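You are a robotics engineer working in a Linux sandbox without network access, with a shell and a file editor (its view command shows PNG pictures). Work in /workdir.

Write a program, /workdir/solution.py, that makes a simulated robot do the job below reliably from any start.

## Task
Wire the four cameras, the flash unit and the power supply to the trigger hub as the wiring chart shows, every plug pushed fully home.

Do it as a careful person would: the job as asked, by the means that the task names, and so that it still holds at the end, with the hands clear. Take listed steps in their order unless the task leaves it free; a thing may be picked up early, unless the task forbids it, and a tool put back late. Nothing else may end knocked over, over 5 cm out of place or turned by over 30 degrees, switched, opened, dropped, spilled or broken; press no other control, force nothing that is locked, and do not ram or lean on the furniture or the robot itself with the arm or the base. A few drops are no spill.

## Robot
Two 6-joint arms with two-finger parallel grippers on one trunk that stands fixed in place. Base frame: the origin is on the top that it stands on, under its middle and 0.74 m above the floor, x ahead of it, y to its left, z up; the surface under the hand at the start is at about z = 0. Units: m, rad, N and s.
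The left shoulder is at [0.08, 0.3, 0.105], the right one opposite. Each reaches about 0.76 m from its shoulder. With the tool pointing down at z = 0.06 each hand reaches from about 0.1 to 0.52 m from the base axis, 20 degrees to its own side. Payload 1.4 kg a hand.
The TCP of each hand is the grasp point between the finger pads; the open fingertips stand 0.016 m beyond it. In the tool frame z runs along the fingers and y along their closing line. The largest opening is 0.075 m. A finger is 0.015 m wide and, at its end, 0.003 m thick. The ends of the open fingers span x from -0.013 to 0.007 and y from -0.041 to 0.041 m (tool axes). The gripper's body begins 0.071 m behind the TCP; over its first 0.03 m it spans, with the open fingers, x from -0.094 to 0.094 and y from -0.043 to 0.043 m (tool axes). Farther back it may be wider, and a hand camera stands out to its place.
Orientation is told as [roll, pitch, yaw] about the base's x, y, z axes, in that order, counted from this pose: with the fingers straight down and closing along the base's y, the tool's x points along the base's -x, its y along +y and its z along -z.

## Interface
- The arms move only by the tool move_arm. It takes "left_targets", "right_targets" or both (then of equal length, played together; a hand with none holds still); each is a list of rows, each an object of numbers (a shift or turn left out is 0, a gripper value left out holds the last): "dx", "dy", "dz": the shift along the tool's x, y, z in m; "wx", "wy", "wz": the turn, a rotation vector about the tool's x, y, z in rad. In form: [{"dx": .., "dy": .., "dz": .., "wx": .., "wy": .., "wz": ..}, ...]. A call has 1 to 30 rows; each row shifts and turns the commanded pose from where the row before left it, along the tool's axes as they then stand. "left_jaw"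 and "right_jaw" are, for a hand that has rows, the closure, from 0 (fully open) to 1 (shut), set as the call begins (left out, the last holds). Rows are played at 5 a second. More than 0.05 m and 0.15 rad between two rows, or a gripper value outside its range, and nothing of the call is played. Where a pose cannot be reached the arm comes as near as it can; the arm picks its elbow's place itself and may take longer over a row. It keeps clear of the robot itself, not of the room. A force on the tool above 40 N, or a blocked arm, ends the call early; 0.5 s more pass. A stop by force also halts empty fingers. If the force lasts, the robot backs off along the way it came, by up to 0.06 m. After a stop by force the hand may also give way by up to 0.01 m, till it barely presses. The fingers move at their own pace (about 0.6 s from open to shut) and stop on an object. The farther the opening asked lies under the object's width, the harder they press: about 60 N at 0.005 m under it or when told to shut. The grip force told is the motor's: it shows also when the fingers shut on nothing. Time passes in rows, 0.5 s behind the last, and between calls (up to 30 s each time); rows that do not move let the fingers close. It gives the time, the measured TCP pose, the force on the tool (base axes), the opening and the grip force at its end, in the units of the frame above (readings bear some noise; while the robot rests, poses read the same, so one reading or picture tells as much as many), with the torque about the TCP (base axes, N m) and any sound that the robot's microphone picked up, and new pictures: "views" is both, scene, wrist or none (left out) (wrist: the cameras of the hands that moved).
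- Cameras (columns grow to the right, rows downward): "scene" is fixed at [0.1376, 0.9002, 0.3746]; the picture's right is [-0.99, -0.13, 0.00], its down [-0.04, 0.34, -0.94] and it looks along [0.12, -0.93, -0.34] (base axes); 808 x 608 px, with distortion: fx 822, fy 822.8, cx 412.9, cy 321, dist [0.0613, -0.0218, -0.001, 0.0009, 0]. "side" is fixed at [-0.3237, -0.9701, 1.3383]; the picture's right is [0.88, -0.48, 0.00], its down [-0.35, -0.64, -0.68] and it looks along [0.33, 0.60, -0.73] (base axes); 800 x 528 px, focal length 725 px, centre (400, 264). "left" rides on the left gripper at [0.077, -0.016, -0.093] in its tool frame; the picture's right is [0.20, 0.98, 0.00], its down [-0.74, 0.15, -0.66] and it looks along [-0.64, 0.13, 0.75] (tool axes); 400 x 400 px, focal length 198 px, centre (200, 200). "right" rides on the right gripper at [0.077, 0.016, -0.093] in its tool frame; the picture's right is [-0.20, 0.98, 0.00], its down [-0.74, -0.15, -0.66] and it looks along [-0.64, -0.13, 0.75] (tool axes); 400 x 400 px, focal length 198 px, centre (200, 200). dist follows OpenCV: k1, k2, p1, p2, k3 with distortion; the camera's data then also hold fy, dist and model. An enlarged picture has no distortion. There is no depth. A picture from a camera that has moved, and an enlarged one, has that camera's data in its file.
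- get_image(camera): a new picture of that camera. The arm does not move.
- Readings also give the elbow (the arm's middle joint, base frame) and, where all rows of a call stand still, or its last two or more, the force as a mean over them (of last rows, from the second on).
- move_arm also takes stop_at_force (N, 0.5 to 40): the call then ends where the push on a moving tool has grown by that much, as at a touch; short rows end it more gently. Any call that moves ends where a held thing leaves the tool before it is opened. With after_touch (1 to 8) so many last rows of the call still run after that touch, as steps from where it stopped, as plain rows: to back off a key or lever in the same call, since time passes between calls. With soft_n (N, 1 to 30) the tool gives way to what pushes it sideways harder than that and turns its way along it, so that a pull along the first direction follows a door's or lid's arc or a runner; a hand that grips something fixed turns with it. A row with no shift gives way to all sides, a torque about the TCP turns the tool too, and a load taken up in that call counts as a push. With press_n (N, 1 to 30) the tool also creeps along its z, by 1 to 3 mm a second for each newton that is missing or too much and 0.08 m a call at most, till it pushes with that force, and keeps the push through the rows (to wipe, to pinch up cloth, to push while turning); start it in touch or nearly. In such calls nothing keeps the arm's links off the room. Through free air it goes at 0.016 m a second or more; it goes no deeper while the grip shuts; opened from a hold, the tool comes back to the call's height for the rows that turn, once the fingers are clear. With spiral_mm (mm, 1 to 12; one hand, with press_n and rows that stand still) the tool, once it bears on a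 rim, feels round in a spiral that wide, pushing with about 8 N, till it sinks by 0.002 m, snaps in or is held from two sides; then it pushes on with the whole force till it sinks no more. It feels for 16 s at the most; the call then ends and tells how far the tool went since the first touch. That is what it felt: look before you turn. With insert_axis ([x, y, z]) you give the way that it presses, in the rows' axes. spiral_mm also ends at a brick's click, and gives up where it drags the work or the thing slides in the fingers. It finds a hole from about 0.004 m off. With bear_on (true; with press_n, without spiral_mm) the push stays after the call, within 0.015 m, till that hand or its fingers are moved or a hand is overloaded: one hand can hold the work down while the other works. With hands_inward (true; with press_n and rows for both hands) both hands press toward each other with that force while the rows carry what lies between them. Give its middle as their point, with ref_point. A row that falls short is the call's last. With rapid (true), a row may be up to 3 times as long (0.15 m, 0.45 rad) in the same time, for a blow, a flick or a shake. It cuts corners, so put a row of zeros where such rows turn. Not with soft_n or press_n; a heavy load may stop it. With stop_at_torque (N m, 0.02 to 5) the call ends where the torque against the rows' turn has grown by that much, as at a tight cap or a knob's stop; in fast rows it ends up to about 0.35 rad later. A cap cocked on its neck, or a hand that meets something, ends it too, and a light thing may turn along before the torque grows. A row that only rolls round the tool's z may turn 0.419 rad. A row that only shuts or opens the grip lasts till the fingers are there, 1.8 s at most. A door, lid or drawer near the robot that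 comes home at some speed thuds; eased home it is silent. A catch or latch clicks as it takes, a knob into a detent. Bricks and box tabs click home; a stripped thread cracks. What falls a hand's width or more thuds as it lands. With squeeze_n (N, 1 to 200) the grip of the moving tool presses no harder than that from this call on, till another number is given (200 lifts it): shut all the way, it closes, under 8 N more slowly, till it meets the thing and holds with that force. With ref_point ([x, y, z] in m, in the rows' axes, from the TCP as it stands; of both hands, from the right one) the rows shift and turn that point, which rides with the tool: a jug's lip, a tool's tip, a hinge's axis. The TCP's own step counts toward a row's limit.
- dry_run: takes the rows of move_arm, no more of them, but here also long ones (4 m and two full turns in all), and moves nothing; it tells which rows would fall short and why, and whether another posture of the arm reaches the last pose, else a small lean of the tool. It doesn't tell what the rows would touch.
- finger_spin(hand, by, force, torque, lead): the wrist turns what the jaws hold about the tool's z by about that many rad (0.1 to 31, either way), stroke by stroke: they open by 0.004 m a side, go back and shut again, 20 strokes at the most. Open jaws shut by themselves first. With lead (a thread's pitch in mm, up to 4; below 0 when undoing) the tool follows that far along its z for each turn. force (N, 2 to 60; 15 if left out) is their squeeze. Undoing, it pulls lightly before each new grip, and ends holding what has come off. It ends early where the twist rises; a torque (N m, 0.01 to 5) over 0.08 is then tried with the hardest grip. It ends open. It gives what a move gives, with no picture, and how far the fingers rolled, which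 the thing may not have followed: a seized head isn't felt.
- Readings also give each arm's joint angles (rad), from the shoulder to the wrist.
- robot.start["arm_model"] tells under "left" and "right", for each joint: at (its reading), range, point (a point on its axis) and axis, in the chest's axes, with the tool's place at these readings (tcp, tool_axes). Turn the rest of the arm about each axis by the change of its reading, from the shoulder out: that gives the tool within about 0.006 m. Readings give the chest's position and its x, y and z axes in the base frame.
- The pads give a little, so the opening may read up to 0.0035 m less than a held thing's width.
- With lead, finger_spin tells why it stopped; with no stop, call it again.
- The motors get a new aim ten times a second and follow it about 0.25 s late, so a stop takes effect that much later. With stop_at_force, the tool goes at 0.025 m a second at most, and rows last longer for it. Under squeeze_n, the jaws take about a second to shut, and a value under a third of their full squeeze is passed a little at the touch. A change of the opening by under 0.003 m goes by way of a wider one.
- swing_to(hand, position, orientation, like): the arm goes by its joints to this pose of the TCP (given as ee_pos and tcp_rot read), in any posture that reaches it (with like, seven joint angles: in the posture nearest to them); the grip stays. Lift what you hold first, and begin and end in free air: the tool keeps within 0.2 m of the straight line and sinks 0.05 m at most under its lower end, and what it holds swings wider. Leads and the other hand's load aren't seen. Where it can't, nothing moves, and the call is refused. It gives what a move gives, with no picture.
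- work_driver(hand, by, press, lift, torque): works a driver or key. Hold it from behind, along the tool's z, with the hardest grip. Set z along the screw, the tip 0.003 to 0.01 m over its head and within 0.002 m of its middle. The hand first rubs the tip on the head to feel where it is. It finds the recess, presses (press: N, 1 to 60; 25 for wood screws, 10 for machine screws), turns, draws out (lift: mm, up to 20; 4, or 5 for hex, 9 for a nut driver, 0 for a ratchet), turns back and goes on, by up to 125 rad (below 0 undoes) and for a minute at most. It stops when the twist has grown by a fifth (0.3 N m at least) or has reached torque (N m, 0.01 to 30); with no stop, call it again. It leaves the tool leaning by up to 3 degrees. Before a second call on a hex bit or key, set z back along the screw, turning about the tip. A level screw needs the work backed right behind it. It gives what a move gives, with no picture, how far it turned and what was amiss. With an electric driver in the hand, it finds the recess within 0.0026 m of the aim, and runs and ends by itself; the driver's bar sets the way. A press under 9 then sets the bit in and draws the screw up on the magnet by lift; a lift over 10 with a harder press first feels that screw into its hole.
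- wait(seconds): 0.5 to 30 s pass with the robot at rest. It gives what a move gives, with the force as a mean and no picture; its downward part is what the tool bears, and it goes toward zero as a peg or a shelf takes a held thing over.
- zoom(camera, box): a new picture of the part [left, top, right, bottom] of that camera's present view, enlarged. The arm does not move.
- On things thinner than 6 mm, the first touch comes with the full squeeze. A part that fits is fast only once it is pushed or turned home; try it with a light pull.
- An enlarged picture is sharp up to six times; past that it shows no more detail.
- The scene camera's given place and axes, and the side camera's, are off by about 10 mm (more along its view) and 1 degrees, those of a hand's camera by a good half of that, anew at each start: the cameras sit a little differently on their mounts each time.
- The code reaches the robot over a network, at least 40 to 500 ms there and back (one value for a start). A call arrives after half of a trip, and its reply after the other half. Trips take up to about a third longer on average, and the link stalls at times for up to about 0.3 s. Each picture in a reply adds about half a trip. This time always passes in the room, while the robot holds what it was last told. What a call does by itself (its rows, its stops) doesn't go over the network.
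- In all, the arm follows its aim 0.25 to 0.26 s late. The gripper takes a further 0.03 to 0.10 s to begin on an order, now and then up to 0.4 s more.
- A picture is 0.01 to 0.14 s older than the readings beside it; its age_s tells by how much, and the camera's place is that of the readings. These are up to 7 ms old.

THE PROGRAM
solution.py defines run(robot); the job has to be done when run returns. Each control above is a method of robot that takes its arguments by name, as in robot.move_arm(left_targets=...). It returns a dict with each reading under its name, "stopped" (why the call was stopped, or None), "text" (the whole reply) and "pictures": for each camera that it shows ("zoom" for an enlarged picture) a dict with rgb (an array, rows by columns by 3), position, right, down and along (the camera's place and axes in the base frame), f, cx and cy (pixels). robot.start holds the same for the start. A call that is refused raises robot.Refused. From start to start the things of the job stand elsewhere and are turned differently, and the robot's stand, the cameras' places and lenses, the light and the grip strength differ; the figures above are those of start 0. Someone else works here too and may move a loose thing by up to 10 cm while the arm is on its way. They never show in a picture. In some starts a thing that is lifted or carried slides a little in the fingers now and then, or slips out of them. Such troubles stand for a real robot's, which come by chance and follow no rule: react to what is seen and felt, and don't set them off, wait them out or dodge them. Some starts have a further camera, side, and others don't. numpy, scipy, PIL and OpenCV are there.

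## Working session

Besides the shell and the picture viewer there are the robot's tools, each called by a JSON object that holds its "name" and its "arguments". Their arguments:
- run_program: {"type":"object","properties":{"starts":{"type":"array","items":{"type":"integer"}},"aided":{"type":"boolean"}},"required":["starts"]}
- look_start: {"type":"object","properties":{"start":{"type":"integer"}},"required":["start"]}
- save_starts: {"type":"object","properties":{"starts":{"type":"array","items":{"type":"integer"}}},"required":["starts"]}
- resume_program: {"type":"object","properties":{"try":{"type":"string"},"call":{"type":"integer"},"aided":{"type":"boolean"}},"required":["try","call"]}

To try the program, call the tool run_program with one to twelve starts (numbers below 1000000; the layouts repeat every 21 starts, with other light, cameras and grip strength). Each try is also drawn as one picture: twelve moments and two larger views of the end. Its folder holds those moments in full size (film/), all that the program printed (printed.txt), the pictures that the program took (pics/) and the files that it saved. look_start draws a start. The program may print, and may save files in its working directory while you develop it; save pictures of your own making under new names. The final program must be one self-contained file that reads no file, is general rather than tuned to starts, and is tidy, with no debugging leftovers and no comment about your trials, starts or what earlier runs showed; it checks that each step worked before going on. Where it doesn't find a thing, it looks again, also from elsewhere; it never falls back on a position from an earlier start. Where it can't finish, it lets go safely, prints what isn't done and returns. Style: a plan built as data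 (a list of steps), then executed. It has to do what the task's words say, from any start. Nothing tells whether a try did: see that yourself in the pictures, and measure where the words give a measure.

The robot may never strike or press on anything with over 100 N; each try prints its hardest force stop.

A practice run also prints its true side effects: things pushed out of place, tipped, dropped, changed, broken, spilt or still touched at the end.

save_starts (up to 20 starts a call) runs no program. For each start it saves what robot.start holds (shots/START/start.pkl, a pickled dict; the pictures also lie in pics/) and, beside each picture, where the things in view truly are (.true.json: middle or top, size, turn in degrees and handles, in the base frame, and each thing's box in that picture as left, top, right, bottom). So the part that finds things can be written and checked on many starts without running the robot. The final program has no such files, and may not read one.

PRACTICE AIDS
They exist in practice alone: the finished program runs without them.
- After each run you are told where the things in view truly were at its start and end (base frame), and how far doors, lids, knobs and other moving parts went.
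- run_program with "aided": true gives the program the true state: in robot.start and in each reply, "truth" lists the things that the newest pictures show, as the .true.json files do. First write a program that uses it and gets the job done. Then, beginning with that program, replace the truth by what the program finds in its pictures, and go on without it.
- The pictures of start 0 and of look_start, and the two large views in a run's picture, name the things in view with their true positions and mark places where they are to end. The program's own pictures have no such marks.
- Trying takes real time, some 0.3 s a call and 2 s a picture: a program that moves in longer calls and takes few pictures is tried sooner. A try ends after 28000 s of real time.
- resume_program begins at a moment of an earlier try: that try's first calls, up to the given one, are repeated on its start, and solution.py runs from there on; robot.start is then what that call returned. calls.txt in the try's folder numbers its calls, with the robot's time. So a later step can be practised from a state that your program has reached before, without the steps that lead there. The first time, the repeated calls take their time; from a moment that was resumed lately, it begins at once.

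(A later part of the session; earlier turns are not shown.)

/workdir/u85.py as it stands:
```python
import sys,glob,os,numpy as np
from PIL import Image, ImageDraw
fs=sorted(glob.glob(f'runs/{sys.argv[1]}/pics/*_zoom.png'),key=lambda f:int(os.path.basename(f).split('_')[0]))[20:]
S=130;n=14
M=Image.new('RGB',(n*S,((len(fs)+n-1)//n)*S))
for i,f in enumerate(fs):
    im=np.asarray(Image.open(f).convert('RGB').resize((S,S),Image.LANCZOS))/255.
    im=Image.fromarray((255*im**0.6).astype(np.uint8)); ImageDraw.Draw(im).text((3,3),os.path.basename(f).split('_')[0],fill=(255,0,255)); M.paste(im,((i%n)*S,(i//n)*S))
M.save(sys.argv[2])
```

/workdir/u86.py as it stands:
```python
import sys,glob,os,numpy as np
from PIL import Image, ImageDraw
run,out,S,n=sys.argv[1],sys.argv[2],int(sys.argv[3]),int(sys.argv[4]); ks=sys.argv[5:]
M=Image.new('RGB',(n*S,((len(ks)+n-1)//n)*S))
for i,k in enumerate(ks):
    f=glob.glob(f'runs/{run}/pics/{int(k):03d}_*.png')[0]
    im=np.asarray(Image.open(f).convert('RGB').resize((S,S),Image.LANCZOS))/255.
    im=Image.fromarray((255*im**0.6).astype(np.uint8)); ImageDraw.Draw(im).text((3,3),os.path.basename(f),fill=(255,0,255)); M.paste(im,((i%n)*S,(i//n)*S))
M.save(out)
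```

{"name": "run_program", "arguments": {"starts": [5000,5001,5002,5003,5004,5005,5006,5007,5008,5009,5010,5011]}}

```text
start 5000: the program ran to its end; ended at 1145 s after 669 calls; force stops 0; side effects: none; picture: runs/048_start5000/film.png
truly, at the start (base frame, m): power lead middle [0.273, 0.405, 0.003]; power plug middle [0.382, 0.396, 0.006], turned -113.0 degrees; power plug middle [0.355, 0.334, 0.006], turned -113.0 degrees; sync lead middle [0.305, -0.397, 0.003]; sync plug middle [0.366, -0.304, 0.006], turned -51.0 degrees; sync plug middle [0.409, -0.357, 0.006], turned -51.0 degrees; data lead middle [0.231, 0.227, 0.003]; data plug middle [0.328, 0.278, 0.006], turned -80.0 degrees; data plug middle [0.34, 0.211, 0.006], turned -80.0 degrees; data lead middle [0.266, 0.056, 0.003]; data plug middle [0.347, 0.131, 0.006], turned -65.0 degrees; data plug middle [0.375, 0.069, 0.006], turned -65.0 degrees; data lead middle [0.241, -0.06, 0.003]; data plug middle [0.331, 0.001, 0.006], turned -74.0 degrees; data plug middle [0.35, -0.064, 0.006], turned -74.0 degrees; data lead middle [0.213, -0.195, 0.003]
truly, at the end (base frame, m): power lead middle [0.329, 0.24, 0.029]; power plug middle [0.421, 0.34, 0.05], turned -90.0 degrees; power plug middle [0.421, 0.14, 0.049], turned -90.0 degrees; sync lead middle [0.328, -0.159, 0.031]; sync plug middle [0.423, -0.06, 0.05], turned -90.0 degrees; sync plug middle [0.423, -0.26, 0.049], turned -90.0 degrees; data lead middle [0.325, 0.184, 0.027]; data plug middle [0.421, 0.268, 0.05], turned -90.0 degrees; data plug middle [0.421, 0.1, 0.05], turned -90.0 degrees; data lead middle [0.324, 0.132, 0.025]; data plug middle [0.421, 0.205, 0.05], turned -90.0 degrees; data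 plug middle [0.421, 0.06, 0.05], turned -90.0 degrees; data lead middle [0.33, -0.083, 0.03]; data plug middle [0.421, 0.02, 0.05], turned -90.0 degrees; data plug middle [0.421, -0.188, 0.05], turned -90.0 degrees; data lead middle [0.321, -0.073, 0.026]
All six leads are plugged in.

start 5001: the program ran to its end; ended at 1335 s after 737 calls; force stops 0; side effects: none; picture: runs/048_start5001/film.png
truly, at the start (base frame, m): power lead middle [0.342, 0.419, 0.003]; power plug middle [0.446, 0.455, 0.006], turned -89.0 degrees; power plug middle [0.447, 0.387, 0.006], turned -89.0 degrees; sync lead middle [0.233, -0.321, 0.003]; sync plug middle [0.329, -0.263, 0.006], turned -76.0 degrees; sync plug middle [0.345, -0.329, 0.006], turned -76.0 degrees; data lead middle [0.277, 0.152, 0.004]; data plug middle [0.34, 0.241, 0.006], turned -54.0 degrees; data plug middle [0.38, 0.186, 0.006], turned -53.0 degrees; data lead middle [0.256, 0.117, 0.004]; data plug middle [0.364, 0.115, 0.006], turned -109.0 degrees; data plug middle [0.345, 0.054, 0.006], turned -109.0 degrees; data lead middle [0.307, 0.038, 0.003]; data plug middle [0.411, 0.072, 0.006], turned -90.0 degrees; data plug middle [0.411, 0.004, 0.006], turned -90.0 degrees; data lead middle [0.261, -0.165, 0.003]
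truly, at the end (base frame, m): power lead middle [0.329, 0.24, 0.029]; power plug middle [0.421, 0.34, 0.049], turned -90.0 degrees; power plug middle [0.421, 0.14, 0.05], turned -90.0 degrees; sync lead middle [0.328, -0.159, 0.03]; sync plug middle [0.423, -0.06, 0.05], turned -90.0 degrees; sync plug middle [0.423, -0.26, 0.049], turned -90.0 degrees; data lead middle [0.325, 0.184, 0.027]; data plug middle [0.421, 0.268, 0.05], turned -90.0 degrees; data plug middle [0.421, 0.1, 0.05], turned -90.0 degrees; data lead middle [0.324, 0.132, 0.025]; data plug middle [0.421, 0.205, 0.05], turned -90.0 degrees; data plug middle [0.421, 0.06, 0.05], turned -90.0 degrees; data lead middle [0.321, -0.072, 0.025]; data plug middle [0.421, -0.02, 0.05], turned -90.0 degrees; data plug middle [0.421, -0.125, 0.049], turned -90.0 degrees; data lead middle [0.331, -0.084, 0.029]
All six leads are plugged in.

start 5002: the program ran to its end; ended at 1456 s after 853 calls; force stops 0; side effects: none; picture: runs/048_start5002/film.png
truly, at the start (base frame, m): power lead middle [0.228, 0.423, 0.003]; power plug middle [0.334, 0.394, 0.006], turned -124.0 degrees; power plug middle [0.296, 0.337, 0.006], turned -122.0 degrees; sync lead middle [0.261, -0.239, 0.003]; sync plug middle [0.36, -0.187, 0.006], turned -80.0 degrees; sync plug middle [0.371, -0.254, 0.006], turned -80.0 degrees; data lead middle [0.287, 0.327, 0.003]; data plug middle [0.395, 0.342, 0.006], turned -101.0 degrees; data plug middle [0.383, 0.275, 0.006], turned -100.0 degrees; data lead middle [0.23, 0.153, 0.004]; data plug middle [0.31, 0.23, 0.006], turned -64.0 degrees; data plug middle [0.338, 0.167, 0.006], turned -63.0 degrees; data lead middle [0.266, 0.09, 0.004];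 data plug middle [0.373, 0.118, 0.006], turned -94.0 degrees; data plug middle [0.368, 0.051, 0.006], turned -94.0 degrees; data lead middle [0.207, -0.057, 0.003]
truly, at the end (base frame, m): power lead middle [0.333, 0.326, 0.03]; power plug middle [0.421, 0.44, 0.049], turned -90.0 degrees; power plug middle [0.421, 0.24, 0.049], turned -90.0 degrees; sync lead middle [0.328, -0.06, 0.031]; sync plug middle [0.423, 0.04, 0.05], turned -90.0 degrees; sync plug middle [0.423, -0.16, 0.05], turned -90.0 degrees; data lead middle [0.328, 0.297, 0.025]; data plug middle [0.421, 0.368, 0.049], turned -90.0 degrees; data plug middle [0.421, 0.2, 0.05], turned -91.0 degrees; data lead middle [0.336, 0.199, 0.031]; data plug middle [0.421, 0.305, 0.05], turned -90.0 degrees; data plug middle [0.421, 0.16, 0.05], turned -90.0 degrees; data lead middle [0.329, 0.057, 0.029]; data plug middle [0.421, 0.08, 0.05], turned -90.0 degrees; data plug middle [0.421, -0.025, 0.05], turned -90.0 degrees; data lead middle [0.33, 0.016, 0.031]
All six leads are plugged in.

start 5003: the program ran to its end; ended at 1630 s after 745 calls; force stops 0; side effects: none; picture: runs/048_start5003/film.png
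truly, at the start (base frame, m): power lead middle [0.205, 0.285, 0.004]; power plug middle [0.309, 0.32, 0.006], turned -91.0 degrees; power plug middle [0.31, 0.251, 0.006], turned -90.0 degrees; sync lead middle [0.249, -0.243, 0.003]; sync plug middle [0.361, -0.246, 0.006], turned -109.0 degrees; sync plug middle [0.338, -0.31, 0.006], turned -109.0 degrees; data lead middle [0.294, 0.229, 0.003]; data plug middle [0.403, 0.24, 0.006], turned -102.0 degrees; data plug middle [0.389, 0.174, 0.006], turned -102.0 degrees; data lead middle [0.238, 0.144, 0.03]; data plug middle [0.352, 0.147, 0.009], turned -20.0 degrees; data plug middle [0.291, 0.058, 0.012], turned -52.0 degrees; data lead middle [0.248, 0.029, 0.003]; data plug middle [0.353, -0.004, 0.006], turned -124.0 degrees; data plug middle [0.313, -0.058, 0.006], turned -126.0 degrees; data lead middle [0.303, -0.155, 0.003]
truly, at the end (base frame, m): power lead middle [0.329, 0.24, 0.03]; power plug middle [0.421, 0.34, 0.05], turned -90.0 degrees; power plug middle [0.421, 0.14, 0.05], turned -90.0 degrees; sync lead middle [0.328, -0.159, 0.03]; sync plug middle [0.423, -0.06, 0.05], turned -90.0 degrees; sync plug middle [0.423, -0.26, 0.049], turned -90.0 degrees; data lead middle [0.325, 0.185, 0.027]; data plug middle [0.421, 0.268, 0.05], turned -90.0 degrees; data plug middle [0.421, 0.1, 0.05], turned -91.0 degrees; data lead middle [0.324, 0.134, 0.025]; data plug middle [0.421, 0.205, 0.05], turned -90.0 degrees; data plug middle [0.421, 0.06, 0.05], turned -90.0 degrees; data lead middle [0.331, -0.083, 0.03]; data plug middle [0.421, 0.02, 0.05], turned -90.0 degrees; data plug middle [0.421, -0.188, 0.05], turned -90.0 degrees; data lead middle [0.321, -0.074, 0.026]
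All six leads are plugged in.

start 5004: the program ran to its end; ended at 1351 s after 1176 calls; force stops 0; side effects: none; picture: runs/048_start5004/film.png
truly, at the start (base frame, m): power lead middle [0.234, 0.338, 0.003]; power plug middle [0.328, 0.394, 0.006], turned -76.0 degrees; power plug middle [0.344, 0.33, 0.006], turned -82.0 degrees; sync lead middle [0.273, -0.335, 0.003]; sync plug middle [0.364, -0.27, 0.006], turned -73.0 degrees; sync plug middle [0.385, -0.335, 0.006], turned -73.0 degrees; data lead middle [0.225, 0.239, 0.003]; data plug middle [0.321, 0.28, 0.006], turned -86.0 degrees; data plug middle [0.336, 0.219, 0.006], turned -89.0 degrees; data lead middle [0.24, 0.067, 0.004]; data plug middle [0.328, 0.133, 0.006], turned -71.0 degrees; data plug middle [0.349, 0.069, 0.006], turned -72.0 degrees; data lead middle [0.216, 0.002, 0.004]; data plug middle [0.326, 0.001, 0.006], turned -107.0 degrees; data plug middle [0.303, -0.063, 0.006], turned -109.0 degrees; data lead middle [0.327, -0.089, 0.003]
truly, at the end (base frame, m): power lead middle [0.234, 0.338, 0.003]; power plug middle [0.328, 0.394, 0.006], turned -76.0 degrees; power plug middle [0.344, 0.33, 0.006], turned -82.0 degrees; sync lead middle [0.273, -0.335, 0.003]; sync plug middle [0.364, -0.27, 0.006], turned -73.0 degrees; sync plug middle [0.385, -0.335, 0.006], turned -73.0 degrees; data lead middle [0.225, 0.239, 0.003]; data plug middle [0.321, 0.28, 0.006], turned -86.0 degrees; data plug middle [0.336, 0.219, 0.006], turned -89.0 degrees; data lead middle [0.325, 0.117, 0.031]; data plug middle [0.421, 0.205, 0.05], turned -90.0 degrees; data plug middle [0.421, 0.06, 0.05], turned -90.0 degrees; data lead middle [0.302, -0.001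, 0.017]; data plug middle [0.421, -0.02, 0.049], turned -90.0 degrees; data plug middle [0.317, -0.119, 0.006], turned -155.0 degrees; data lead middle [0.398, -0.115, 0.03]
 end of the lead of the blue camera: the plug is no longer where it was seen
plug in one end of the lead of the blue camera: the fingers did not get hold of the plug alone
plug in one end of the lead of the blue camera: the plug lies otherwise than it seemed
plug in one end of the lead of the blue camera: the fingers did not get hold of the plug alone
plug in one end of the lead of the blue camera: the plug lies otherwise than it seemed
plug in one end of the lead of the blue camera: no hand can take the plug as it lies
plug in the other end of the lead of the blue camera: no hand can take the plug as it lies
plug in the other end of the lead of the blue camera: the plug lies otherwise than it seemed
plug in the other end of the lead of the blue camera: no hand can take the plug as it lies
plug in the other end of the lead of the blue camera: no hand can take the plug as it lies
plug in the other end of the lead of the blue camera: no hand can take the plug as it lies
plug in the other end of the lead of the blue camera: no hand can take the plug as it lies
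plug in the other end of the lead of the blue camera: no hand can take the plug as it lies
plug in the other end of the lead of the blue camera: no hand can take the plug as it lies
plug in the other end of the lead of the blue camera: the plug lies otherwise than it seemed
plug in the other end of the lead of the blue camera: no hand can take the plug as it lies
plug in the other end of the lead of the blue camera: no hand can take the plug as it lies
plug in the other end of the lead of the blue camera: no hand can take the plug as it lies
plug in the other end of the lead of the blue camera: no hand can take the plug as it lies
plug in the other end of the lead of the blue camera: no hand can take the plug as it lies
plug in the other end of the lead of the blue camera: no hand can take the plug as it lies
plug in the other end of the lead of the blue camera: no hand can take the plug as it lies
Not done: plug in the other end of the lead of the blue camera; plug in one end of the lead of the yellow camera; plug in the other end of the lead of the yellow camera; plug in one end of the lead of the flash unit; plug in the other end of the lead of the flash unit; plug in one end of the lead of the red camera; plug in the other end of the lead of the red camera; plug in one end of the lead of the power supply; plug in the other end of the lead of the power supply; make sure that every plug is still home

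start 5005: the program ran to its end; ended at 1244 s after 705 calls; force stops 0; side effects: none; picture: runs/048_start5005/film.png
truly, at the start (base frame, m): power lead middle [0.278, 0.301, 0.003]; power plug middle [0.387, 0.316, 0.006], turned -100.0 degrees; power plug middle [0.375, 0.249, 0.006], turned -100.0 degrees; sync lead middle [0.288, -0.321, 0.003]; sync plug middle [0.392, -0.267, 0.006], turned -90.0 degrees; sync plug middle [0.392, -0.335, 0.006], turned -90.0 degrees; data lead middle [0.272, 0.077, 0.003]; data plug middle [0.348, 0.156, 0.006], turned -62.0 degrees; data plug middle [0.38, 0.097, 0.006], turned -61.0 degrees; data lead middle [0.215, -0.025, 0.003]; data plug middle [0.312, 0.026, 0.006], turned -76.0 degrees; data plug middle [0.323, -0.039, 0.006], turned -80.0 degrees; data lead middle [0.326, -0.065, 0.003]; data plug middle [0.41, 0.011, 0.006], turned -107.0 degrees; data plug middle [0.39, -0.055, 0.006], turned -107.0 degrees; data lead middle [0.207, -0.262, 0.003]
truly, at the end (base frame, m): power lead middle [0.329, 0.14, 0.029]; power plug middle [0.421, 0.24, 0.049], turned -90.0 degrees; power plug middle [0.421, 0.04, 0.05], turned -90.0 degrees; sync lead middle [0.33, -0.267, 0.027]; sync plug middle [0.423, -0.16, 0.05], turned -90.0 degrees; sync plug middle [0.423, -0.36, 0.05], turned -90.0 degrees; data lead middle [0.325, 0.084, 0.027]; data plug middle [0.421, 0.168, 0.05], turned -90.0 degrees; data plug middle [0.421, 0.0, 0.05], turned -90.0 degrees; data lead middle [0.324, 0.033, 0.025]; data plug middle [0.421, 0.105, 0.05], turned -90.0 degrees; data plug middle [0.421, -0.04, 0.05], turned -90.0 degrees; data lead middle [0.34, -0.203, 0.032]; data plug middle [0.421, -0.08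, 0.05], turned -90.0 degrees; data plug middle [0.421, -0.288, 0.05], turned -90.0 degrees; data lead middle [0.322, -0.168, 0.024]
All six leads are plugged in.

start 5006: the program ran to its end; ended at 1528 s after 764 calls; force stops 0; side effects: none; picture: runs/048_start5006/film.png
truly, at the start (base frame, m): power lead middle [0.229, 0.37, 0.003]; power plug middle [0.334, 0.4, 0.006], turned -93.0 degrees; power plug middle [0.331, 0.332, 0.006], turned -93.0 degrees; sync lead middle [0.285, -0.254, 0.003]; sync plug middle [0.395, -0.233, 0.006], turned -98.0 degrees; sync plug middle [0.387, -0.301, 0.006], turned -97.0 degrees; data lead middle [0.274, 0.206, 0.003]; data plug middle [0.375, 0.248, 0.006], turned -85.0 degrees; data plug middle [0.381, 0.18, 0.006], turned -85.0 degrees; data lead middle [0.289, 0.096, 0.003]; data plug middle [0.393, 0.133, 0.006], turned -89.0 degrees; data plug middle [0.394, 0.065, 0.006], turned -89.0 degrees; data lead middle [0.232, -0.021, 0.003]; data plug middle [0.339, -0.001, 0.006], turned -98.0 degrees; data plug middle [0.33, -0.069, 0.006], turned -98.0 degrees; data lead middle [0.206, -0.213, 0.004]
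truly, at the end (base frame, m): power lead middle [0.329, 0.239, 0.029]; power plug middle [0.421, 0.34, 0.05], turned -90.0 degrees; power plug middle [0.421, 0.14, 0.05], turned -90.0 degrees; sync lead middle [0.328, -0.158, 0.03]; sync plug middle [0.423, -0.06, 0.05], turned -90.0 degrees; sync plug middle [0.423, -0.26, 0.049], turned -91.0 degrees; data lead middle [0.326, 0.184, 0.025]; data plug middle [0.421, 0.268, 0.05], turned -90.0 degrees; data plug middle [0.421, 0.1, 0.05], turned -90.0 degrees; data lead middle [0.324, 0.133, 0.026]; data plug middle [0.421, 0.205, 0.05], turned -90.0 degrees; data plug middle [0.421, 0.06, 0.05], turned -90.0 degrees; data lead middle [0.33, -0.083, 0.029]; data plug middle [0.421, 0.02, 0.05], turned -90.0 degrees; data plug middle [0.421, -0.188, 0.049], turned -90.0 degrees; data lead middle [0.321, -0.074, 0.026]
All six leads are plugged in.

start 5007: the program ran to its end; ended at 1717 s after 876 calls; force stops 0; side effects: none; picture: runs/048_start5007/film.png
truly, at the start (base frame, m): power lead middle [0.312, 0.191, 0.003]; power plug middle [0.418, 0.198, 0.006], turned -98.0 degrees; power plug middle [0.408, 0.131, 0.006], turned -98.0 degrees; sync lead middle [0.325, -0.47, 0.003]; sync plug middle [0.418, -0.406, 0.006], turned -73.0 degrees; sync plug middle [0.437, -0.471, 0.006], turned -73.0 degrees; data lead middle [0.194, 0.128, 0.004]; data plug middle [0.304, 0.141, 0.006], turned -101.0 degrees; data plug middle [0.289, 0.074, 0.006], turned -100.0 degrees; data lead middle [0.267, 0.068, 0.003]; data plug middle [0.37, 0.031, 0.006], turned -128.0 degrees; data plug middle [0.328, -0.022, 0.006], turned -128.0 degrees; data lead middle [0.285, -0.075, 0.003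]; data plug middle [0.394, -0.035, 0.006], turned -103.0 degrees; data plug middle [0.378, -0.102, 0.006], turned -103.0 degrees; data lead middle [0.28, -0.276, 0.003]
truly, at the end (base frame, m): power lead middle [0.329, 0.144, 0.027]; power plug middle [0.421, 0.24, 0.049], turned -89.0 degrees; power plug middle [0.421, 0.04, 0.05], turned -90.0 degrees; sync lead middle [0.328, -0.26, 0.03]; sync plug middle [0.423, -0.16, 0.05], turned -90.0 degrees; sync plug middle [0.423, -0.36, 0.05], turned -90.0 degrees; data lead middle [0.324, 0.084, 0.029]; data plug middle [0.421, 0.168, 0.049], turned -90.0 degrees; data plug middle [0.421, 0.0, 0.05], turned -90.0 degrees; data lead middle [0.324, 0.033, 0.025]; data plug middle [0.421, 0.105, 0.049], turned -90.0 degrees; data plug middle [0.421, -0.04, 0.05], turned -90.0 degrees; data lead middle [0.333, -0.196, 0.029]; data plug middle [0.421, -0.08, 0.05], turned -90.0 degrees; data plug middle [0.421, -0.288, 0.05], turned -90.0 degrees; data lead middle [0.322, -0.173, 0.025]
All six leads are plugged in.

start 5008: the program ran to its end; ended at 1442 s after 705 calls; force stops 0; side effects: none; picture: runs/048_start5008/film.png
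truly, at the start (base frame, m): power lead middle [0.24, 0.261, 0.003]; power plug middle [0.33, 0.324, 0.006], turned -73.0 degrees; power plug middle [0.349, 0.259, 0.006], turned -73.0 degrees; sync lead middle [0.174, -0.379, 0.003]; sync plug middle [0.274, -0.328, 0.006], turned -81.0 degrees; sync plug middle [0.285, -0.395, 0.006], turned -81.0 degrees; data lead middle [0.226, 0.09, 0.003]; data plug middle [0.298, 0.173, 0.006], turned -59.0 degrees; data plug middle [0.333, 0.114, 0.006], turned -59.0 degrees; data lead middle [0.283, -0.017, 0.003]; data plug middle [0.387, 0.019, 0.006], turned -89.0 degrees; data plug middle [0.388, -0.049, 0.006], turned -89.0 degrees; data lead middle [0.208, -0.142, 0.004]; data plug middle [0.311, -0.102, 0.006], turned -88.0 degrees; data plug middle [0.314, -0.17, 0.006], turned -87.0 degrees; data lead middle [0.298, -0.19, 0.003]
truly, at the end (base frame, m): power lead middle [0.329, 0.14, 0.03]; power plug middle [0.421, 0.24, 0.05], turned -90.0 degrees; power plug middle [0.421, 0.04, 0.05], turned -90.0 degrees; sync lead middle [0.328, -0.259, 0.032]; sync plug middle [0.423, -0.16, 0.05], turned -90.0 degrees; sync plug middle [0.423, -0.36, 0.05], turned -90.0 degrees; data lead middle [0.325, 0.084, 0.028]; data plug middle [0.421, 0.168, 0.05], turned -90.0 degrees; data plug middle [0.421, 0.0, 0.05], turned -90.0 degrees; data lead middle [0.324, 0.033, 0.025]; data plug middle [0.421, 0.105, 0.05], turned -90.0 degrees; data plug middle [0.421, -0.04, 0.05], turned -90.0 degrees; data lead middle [0.33, -0.184, 0.032]; data plug middle [0.421, -0.08, 0.05], turned -90.0 degrees; data plug middle [0.421, -0.288, 0.05], turned -90.0 degrees; data lead middle [0.321, -0.171, 0.025]
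All six leads are plugged in.

start 5009: the program ran to its end; ended at 1462 s after 750 calls; force stops 0; side effects: none; picture: runs/048_start5009/film.png
truly, at the start (base frame, m): power lead middle [0.206, 0.323, 0.029]; power plug middle [0.296, 0.383, 0.006], turned 17.0 degrees; power plug middle [0.305, 0.302, 0.01], turned -13.0 degrees; sync lead middle [0.257, -0.306, 0.003]; sync plug middle [0.357, -0.256, 0.006], turned -82.0 degrees; sync plug middle [0.367, -0.324, 0.006], turned -82.0 degrees; data lead middle [0.247, 0.249, 0.003]; data plug middle [0.355, 0.27, 0.006], turned -97.0 degrees; data plug middle [0.346, 0.203, 0.006], turned -96.0 degrees; data lead middle [0.221, 0.089, 0.004]; data plug middle [0.321, 0.133, 0.006], turned -84.0 degrees; data plug middle [0.328, 0.067, 0.006], turned -84.0 degrees; data lead middle [0.279, 0.025, 0.003]; data plug middle [0.388, 0.023, 0.006], turned -107.0 degrees; data plug middle [0.367, -0.041, 0.006], turned -109.0 degrees; data lead middle [0.288, -0.152, 0.003]
truly, at the end (base frame, m): power lead middle [0.328, 0.241, 0.034]; power plug middle [0.421, 0.34, 0.049], turned -90.0 degrees; power plug middle [0.421, 0.14, 0.049], turned -174.0 degrees; sync lead middle [0.329, -0.159, 0.028]; sync plug middle [0.423, -0.06, 0.05], turned -90.0 degrees; sync plug middle [0.423, -0.26, 0.049], turned -90.0 degrees; data lead middle [0.325, 0.184, 0.027]; data plug middle [0.421, 0.268, 0.049], turned -90.0 degrees; data plug middle [0.421, 0.1, 0.05], turned -90.0 degrees; data lead middle [0.324, 0.132, 0.025]; data plug middle [0.421, 0.205, 0.05], turned -90.0 degrees; data plug middle [0.421, 0.06, 0.05], turned -90.0 degrees; data lead middle [0.323, -0.08, 0.022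]; data plug middle [0.421, -0.02, 0.05], turned -90.0 degrees; data plug middle [0.421, -0.125, 0.049], turned -90.0 degrees; data lead middle [0.332, -0.085, 0.027]
All six leads are plugged in.

start 5010: the program ran to its end; ended at 1282 s after 733 calls; force stops 0; side effects: none; picture: runs/048_start5010/film.png
truly, at the start (base frame, m): power lead middle [0.313, 0.45, 0.003]; power plug middle [0.419, 0.42, 0.006], turned -124.0 degrees; power plug middle [0.381, 0.364, 0.006], turned -124.0 degrees; sync lead middle [0.192, -0.248, 0.004]; sync plug middle [0.303, -0.233, 0.006], turned -98.0 degrees; sync plug middle [0.291, -0.295, 0.006], turned -98.0 degrees; data lead middle [0.201, 0.204, 0.004]; data plug middle [0.288, 0.272, 0.006], turned -69.0 degrees; data plug middle [0.309, 0.212, 0.006], turned -70.0 degrees; data lead middle [0.239, 0.12, 0.004]; data plug middle [0.349, 0.125, 0.006], turned -106.0 degrees; data plug middle [0.33, 0.059, 0.006], turned -106.0 degrees; data lead middle [0.263, -0.047, 0.003]; data plug middle [0.359, 0.005, 0.006], turned -80.0 degrees; data plug middle [0.371, -0.062, 0.006], turned -80.0 degrees; data lead middle [0.207, -0.166, 0.003]
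truly, at the end (base frame, m): power lead middle [0.328, 0.24, 0.028]; power plug middle [0.421, 0.34, 0.049], turned -90.0 degrees; power plug middle [0.421, 0.14, 0.049], turned -90.0 degrees; sync lead middle [0.328, -0.159, 0.032]; sync plug middle [0.423, -0.06, 0.05], turned -90.0 degrees; sync plug middle [0.423, -0.26, 0.05], turned -91.0 degrees; data lead middle [0.325, 0.184, 0.027]; data plug middle [0.421, 0.268, 0.05], turned -90.0 degrees; data plug middle [0.421, 0.1, 0.05], turned -90.0 degrees; data lead middle [0.324, 0.133, 0.025]; data plug middle [0.421, 0.205, 0.05], turned -90.0 degrees; data plug middle [0.421, 0.06, 0.05], turned -90.0 degrees; data lead middle [0.321, -0.074, 0.024]; data plug middle [0.421, -0.02, 0.049], turned -90.0 degrees; data plug middle [0.421, -0.125, 0.05], turned -90.0 degrees; data lead middle [0.33, -0.083, 0.031]
plug in one end of the lead of the green camera: the plug sits too deep in the fingers
All six leads are plugged in.

start 5011: the program ran to its end; ended at 1465 s after 992 calls; force stops 0; side effects: none; picture: runs/048_start5011/film.png
truly, at the start (base frame, m): power lead middle [0.293, 0.271, 0.003]; power plug middle [0.373, 0.297, 0.006], turned -62.0 degrees; power plug middle [0.405, 0.237, 0.006], turned -62.0 degrees; sync lead middle [0.278, -0.282, 0.004]; sync plug middle [0.39, -0.272, 0.006], turned -102.0 degrees; sync plug middle [0.374, -0.338, 0.006], turned -104.0 degrees; data lead middle [0.177, 0.244, 0.003]; data plug middle [0.286, 0.237, 0.006], turned -111.0 degrees; data plug middle [0.262, 0.174, 0.006], turned -111.0 degrees; data lead middle [0.27, 0.143, 0.003]; data plug middle [0.383, 0.172, 0.006], turned -125.0 degrees; data plug middle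 [0.344, 0.116, 0.006], turned -125.0 degrees; data lead middle [0.271, 0.027, 0.003]; data plug middle [0.38, 0.018, 0.006], turned -113.0 degrees; data plug middle [0.354, -0.045, 0.006], turned -113.0 degrees; data lead middle [0.236, -0.208, 0.003]
truly, at the end (base frame, m): power lead middle [0.335, 0.257, 0.028]; power plug middle [0.421, 0.34, 0.05], turned -90.0 degrees; power plug middle [0.421, 0.14, 0.05], turned -90.0 degrees; sync lead middle [0.328, -0.159, 0.031]; sync plug middle [0.423, -0.06, 0.05], turned -90.0 degrees; sync plug middle [0.423, -0.26, 0.05], turned -91.0 degrees; data lead middle [0.326, 0.185, 0.024]; data plug middle [0.421, 0.268, 0.05], turned -90.0 degrees; data plug middle [0.421, 0.1, 0.049], turned -90.0 degrees; data lead middle [0.335, 0.103, 0.026]; data plug middle [0.421, 0.205, 0.05], turned -90.0 degrees; data plug middle [0.421, 0.06, 0.05], turned -90.0 degrees; data lead middle [0.321, -0.074, 0.025]; data plug middle [0.421, -0.02, 0.05], turned -90.0 degrees; data plug middle [0.421, -0.125, 0.05], turned -90.0 degrees; data lead middle [0.33, -0.083, 0.029]
make room for the lead of the green camera: the plug lies otherwise than it seemed
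make room for the lead of the green camera: the plug cannot be reached in this way
All six leads are plugged in.
```

```bash
cd /workdir; md5sum solution.py; cat runs/048_start5004/printed.txt | cut -c1-200; python u85.py 048_start5004 v/f.png
```

```text
979b2ca847a7f253b13886e76d58e85d  solution.py
plug in one end of the lead of the yellow camera: something is in the fingers' way
plug in one end of the lead of the blue camera: the plug is no longer where it was seen
plug in one end of the lead of the blue camera: the fingers did not get hold of the plug alone
plug in one end of the lead of the blue camera: the plug lies otherwise than it seemed
plug in one end of the lead of the blue camera: the fingers did not get hold of the plug alone
plug in one end of the lead of the blue camera: the plug lies otherwise than it seemed
plug in one end of the lead of the blue camera: no hand can take the plug as it lies
plug in the other end of the lead of the blue camera: no hand can take the plug as it lies
plug in the other end of the lead of the blue camera: the plug lies otherwise than it seemed
plug in the other end of the lead of the blue camera: no hand can take the plug as it lies
plug in the other end of the lead of the blue camera: no hand can take the plug as it lies
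plug in the other end of the lead of the blue camera: no hand can take the plug as it lies
plug in the other end of the lead of the blue camera: no hand can take the plug as it lies
plug in the other end of the lead of the blue camera: no hand can take the plug as it lies
plug in the other end of the lead of the blue camera: no hand can take the plug as it lies
plug in the other end of the lead of the blue camera: the plug lies otherwise than it seemed
plug in the other end of the lead of the blue camera: no hand can take the plug as it lies
plug in the other end of the lead of the blue camera: no hand can take the plug as it lies
plug in the other end of the lead of the blue camera: no hand can take the plug as it lies
plug in the other end of the lead of the blue camera: no hand can take the plug as it lies
plug in the other end of the lead of the blue camera: no hand can take the plug as it lies
plug in the other end of the lead of the blue camera: no hand can take the plug as it lies
plug in the other end of the lead of the blue camera: no hand can take the plug as it lies
Not done: plug in the other end of the lead of the blue camera; plug in one end of the lead of the yellow camera; plug in the other end of the lead of the yellow camera; plug in one end of the lead of
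```

View /workdir/runs/048_start5004/film.png

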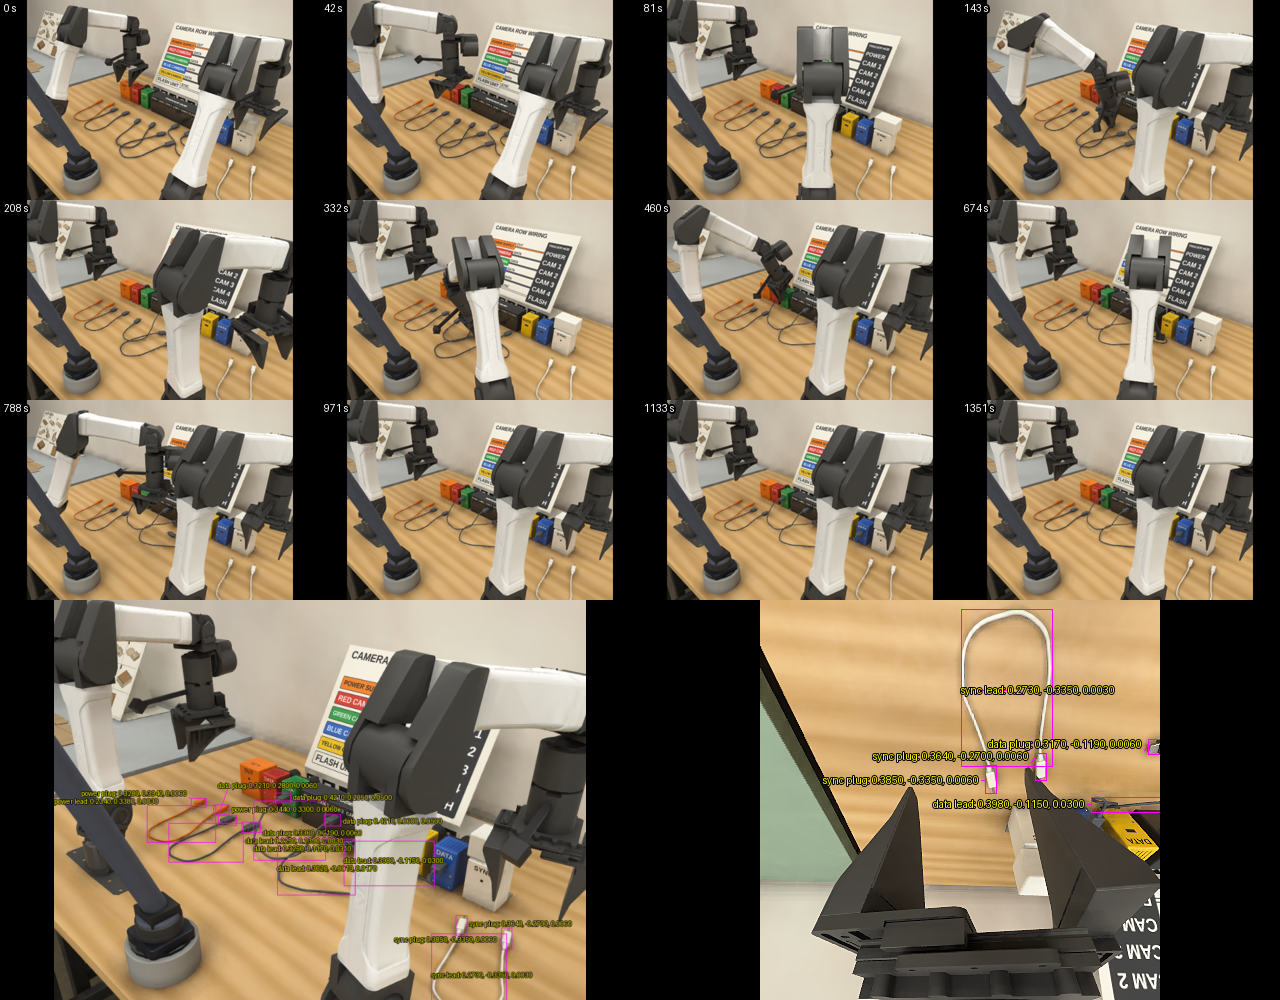

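View /workdir/v/f.png

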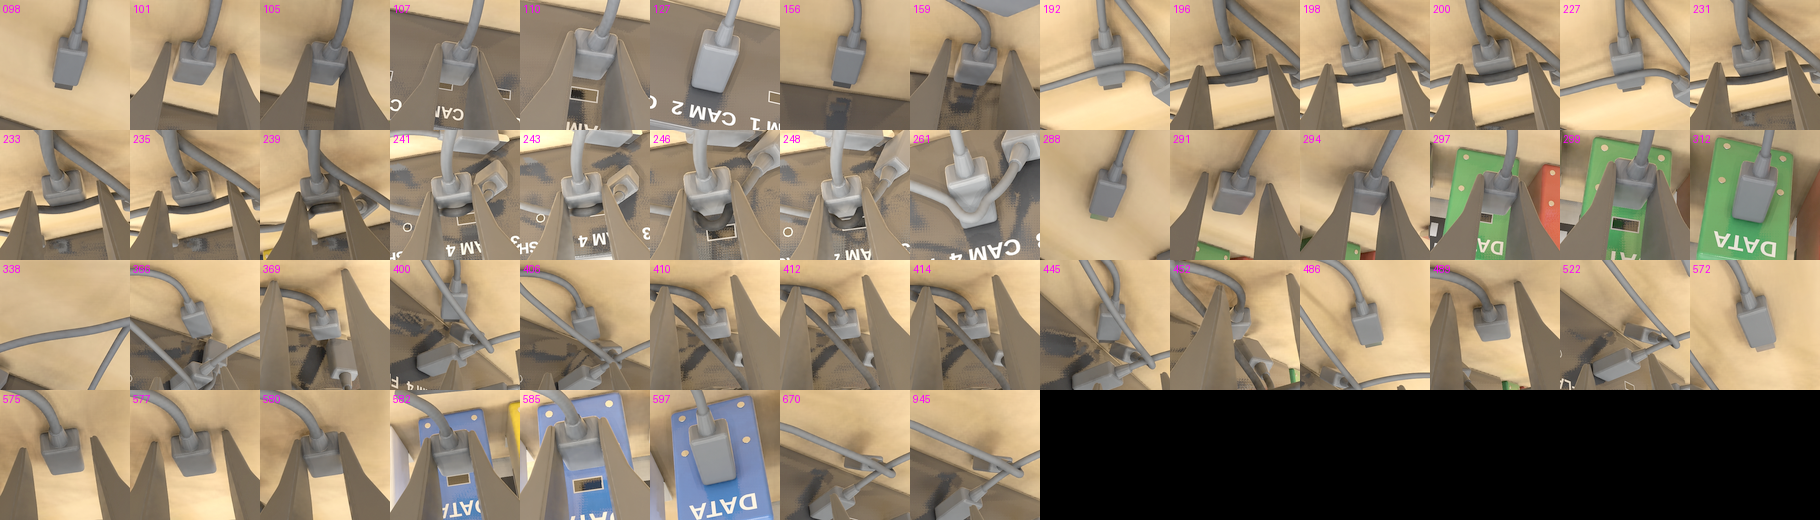

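```bash
cd /workdir && ls runs/048_start5004/pics | grep png | tr '\n' ' ' | cut -c1-2500; python u86.py 048_start5004 v/g.png 400 4 156 159 192 200 227 235 239 241 243 248 261 670; sed -n '974,1000p;1013,1103p' solution.py
```

```text
000_left.png 000_right.png 000_scene.png 000_side.png 004_left.png 005_zoom.png 008_left.png 009_zoom.png 012_left.png 013_zoom.png 015_left.png 017_zoom.png 019_left.png 020_zoom.png 024_left.png 025_zoom.png 028_left.png 029_zoom.png 031_left.png 032_zoom.png 035_left.png 036_zoom.png 039_left.png 040_zoom.png 046_right.png 047_zoom.png 050_right.png 051_zoom.png 054_right.png 055_zoom.png 057_right.png 059_zoom.png 061_right.png 062_zoom.png 066_right.png 067_zoom.png 070_right.png 071_zoom.png 073_right.png 074_zoom.png 077_right.png 078_zoom.png 081_right.png 082_zoom.png 088_left.png 091_left.png 098_zoom.png 1017_left.png 1019_left.png 101_zoom.png 1021_left.png 1024_left.png 1028_right.png 1030_right.png 1032_right.png 1034_right.png 105_zoom.png 1062_left.png 1064_left.png 1066_left.png 1068_left.png 1072_right.png 1074_right.png 1076_right.png 1078_right.png 107_zoom.png 1106_left.png 1109_left.png 110_zoom.png 1111_left.png 1113_left.png 1117_right.png 1119_right.png 1121_right.png 1123_right.png 1151_left.png 1153_left.png 1155_left.png 1157_left.png 1161_right.png 1163_right.png 1165_right.png 1167_right.png 1195_left.png 1197_left.png 1200_left.png 1202_left.png 1206_right.png 1208_right.png 1210_right.png 1212_right.png 127_zoom.png 132_left.png 134_left.png 136_left.png 138_left.png 143_right.png 145_right.png 147_right.png 149_right.png 156_zoom.png 159_zoom.png 169_left.png 171_left.png 173_left.png 176_left.png 180_right.png 182_right.png 184_right.png 186_right.png 192_zoom.png 196_zoom.png 198_zoom.png 200_zoom.png 205_left.png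 207_left.png 209_left.png 211_left.png 215_right.png 217_right.png 220_right.png 222_right.png 227_zoom.png 231_zoom.png 233_zoom.png 235_zoom.png 239_zoom.png 241_zoom.png 243_zoom.png 246_zoom.png 248_zoom.png 261_zoom.png 266_left.png 268_left.png 270_left.png 272_left.png 276_right.png 278_right.png 280_right.png 283_right.png 288_zoom.png 291_zoom.png 294_zoom.png 297_zoom.png 299_zoom.png 312_zoom.png 316_left.png 318_left.png 320_left.png 322_left.png 327_right.png 329_right.png 331_right.png 333_right.png 338_zoom.png 343_left.png 345_left.png 347_left.png 349_left.png 353_right.png 355_right.png 357_right.png 359_right.png 366_zoom.png 369_zoom.png 376_left.png 378_left.png 380_left.png 382_left.png 387_right.png 389_right.png 391_right.png 393_right.png 400_zoom.png 406_zoom.png 410_zoom.png 412_zoom.png 414_zoom.png 421_left.png 423_left.png 425_left.png 427_left.png 432_right.png 434_right.png 436_ri
def cable_evidence(view, plug, kind, points):
    """From -0.5 to 0.5, how much a close view of a plug shows a cable of this kind at a grid of points."""
    evidence = (lead_colours(view.rgb.astype(np.float32), view.free > 0.5)[kind] - 0.5) * view.free
    for part in plug_parts(plug.kind):
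        cv2.fillConvexPoly(evidence, cv2.convexHull(view.project(apply(plug.pose, part)).astype(np.int32)), 0)
    return ndimage.map_coordinates(evidence, view.project(points).T[::-1], order=1).T


def cable_on_nose(view, plug, beyond):
    """Whether a cable runs across the front of a plug, or so far beyond it, and would be lifted with it."""
    aside = np.outer((1, -1), plug.kind.width / 2 + np.linspace(0.004, 0.012, 5)).ravel()
    along = np.arange(-0.024, plug.kind.tip + beyond, 0.001)
    points = apply(level(plug.pose), grid(0.003 * UP, np.outer(aside, LEFT), np.outer(along, AHEAD)))
    clear_of_row = points[..., 0] < -0.018
    return any((cable_evidence(view, plug, kind, points) * clear_of_row).max(axis=1).min() > 0.3 for kind in KINDS)


def cable_as_seen(view, plug, kind, course):
    """The part of a cable's course near a plug, shifted to where a close view of the plug shows it."""
    near = course[np.linalg.norm(course[:, :2] - plug.middle[:2], axis=1) < 0.075]
    steps = np.linspace(-0.02, 0.02, 21)
    shifts = grid(0, np.outer(steps, AHEAD), np.outer(steps, LEFT)).reshape(-1, 3)
    scores = cable_evidence(view, plug, kind, near + shifts[:, None]).sum(axis=1)
    best = np.argmax(scores - np.linalg.norm(shifts, axis=1) / 0.008)
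    return near + shifts[best] if scores[best] > -0.5 else near[:0]


          (0, -4, 0.2)]  # how a plug may move in the fingers: mm ahead, mm up and its tilt
ASKEW = [(out, tilt, yaw) for out, tilt in ((1, 0), (5, 0), (5, -0.2), (7, -0.35), (8, -0.5), (8, -0.65))
         for yaw in (-0.3, -0.15, 0, 0.15, 0.3)]  # how a plug may hang in its socket: mm out, its tilt and its turn
FIXTURES = [((0, ROW_ENDS[0], -1), (0.09, ROW_ENDS[1], 0.085)),  # the devices
            ((-0.009, ROW_ENDS[0], -1), (0.09, ROW_ENDS[1], 0.045)),  # a margin for fingers that reach the table
            ((-0.002, ROW_ENDS[0], -1), (0.09, FLASH.y + 0.035, 0.13)),  # the flash unit
            ((CHART_DEPTH - 0.03, -0.26, -1), (0.3, 0.26, 0.4))]  # the chart
PLUGGED_SIZES = np.array([(37, 9, 7), (60, 4, 7)]) * MM  # length, half width and half height: plug, stiff end of cable


@dataclass(frozen=True)
class Grasp:
    """A way to hold a plug. The fingers lean forward, which keeps them off the devices."""
    pitch: float
    back: float  # how far behind the body's front the fingers' near corners take hold
    yaw: float = 0.0

    def tool(self, kind):
        """The tool's frame in the plug's."""
        corner = (-self.back, 0, -kind.height / 2 + 1.2 * MM)
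        return tool_pose(corner, (0, self.pitch, self.yaw)) @ frame(-FINGERTIP)


PLUGGING_GRASPS = [Grasp(-0.5, 0.026), Grasp(-0.6, 0.026)]
BODY_GRASPS = [Grasp(-0.5, 0.026), Grasp(-0.25, 0.022), Grasp(0, 0.02), Grasp(0, 0.008, np.pi),
               Grasp(-0.4, 0.003, np.pi)]
CABLE_GRASPS = [Grasp(pitch, back, yaw) for yaw in (0, 0.4, -0.4, 0.8, -0.8)
                for back in (0.05, 0.063, 0.076) for pitch in (-0.5, 0)]
CABLE_GRASPS += [Grasp(-0.5, 0.09, yaw) for yaw in (0, 0.4, -0.4)]


def clearance(tool, opening, filled):
    """How far the gripper stays from the devices, the plugs that are in and the start of their cables."""
    fingers = np.linspace(*finger_sections(opening)[:, :, 1::2], 9)
    fingers = np.linspace(fingers[:, :, 0], fingers[:, :, 1], 5)
    fingers = np.linspace(fingers[:, :, :-1], fingers[:, :, 1:], 7).reshape(-1, 3)
    roots = [(-0.084, FINGERTIP[1] + y, -0.049) for y in np.linspace(-1, 1, 9) * (opening / 2 + 0.023)]
    body = list(itertools.product(np.linspace(-0.094, 0.094, 9), np.linspace(-0.043, 0.043, 5), [-0.071]))
    points = apply(tool, np.r_[fingers, roots, body])
    boxes = FIXTURES + [(socket.place - size, socket.place + size * (0, 1, 1))
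                        for socket in filled for size in PLUGGED_SIZES]
    return min(np.maximum(low - points, points - high).max(axis=1).min() for low, high in boxes)


def room_to_take(kind, pose, filled, grasp=PLUGGING_GRASPS[0]):
    return clearance(pose @ grasp.tool(kind), kind.width + FINGER_ROOM, filled)


def gap(points, others):
    """How near two sets of points come to each other, seen from above."""
    return np.linalg.norm(points[:, None, :2] - others[:, :2], axis=2).min(initial=1)


def side_steps(tool, reach, cables, margin, goal):
    """Shifts back and across from a grasp, the best first, at which fingers and plug miss the hanging cables.

    reach is how far the plug stands out ahead of the fingers. There are none if no cable is near.
    """
    ahead, corner = np.cross(tool[:3, 1], UP), apply(tool, FINGERTIP)
    spine = corner + np.outer(np.linspace(0, reach, 12), ahead)
    if gap(spine, cables) > margin + 0.012:
        return []
    # Fingers that slide in from behind would shove a cable that crosses there against the plug.
    crossed_behind = gap(corner - np.outer(np.linspace(0.008, 0.035, 10), ahead), cables) < 0.004
    onward = unit(goal[:3, 3] - tool[:3, 3])

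    def cost(step):
        back, across = step
        return (0.1 * np.linalg.norm(back) + 0.2 * np.linalg.norm(across) - 0.1 * across @ onward
                - min(gap(spine + back + across, cables), margin))

    return sorted(itertools.product(np.outer([0] if crossed_behind else np.arange(0, 0.065, 0.005), -ahead),
                                    np.outer(np.linspace(-0.021, 0.021, 15), tool[:3, 1])), key=cost)


def above(pose, height):
    return shifted(pose, max(height - pose[2, 3], 0) * UP)


def path(start, goal, height):
    """Poses that lead up, along in front of the devices, and down to the goal."""
    ends = above(start, height), above(goal, height)
    aisle = [shifted(end, min(AISLE - end[0, 3], 0) * AHEAD) for end in ends]
    return [ends[0], *aisle, ends[1], goal]


@dataclass
class Seat:
    """How a plug and the hand stood when the plug had been pushed home."""
    worker: object
    tool: np.ndarray
```

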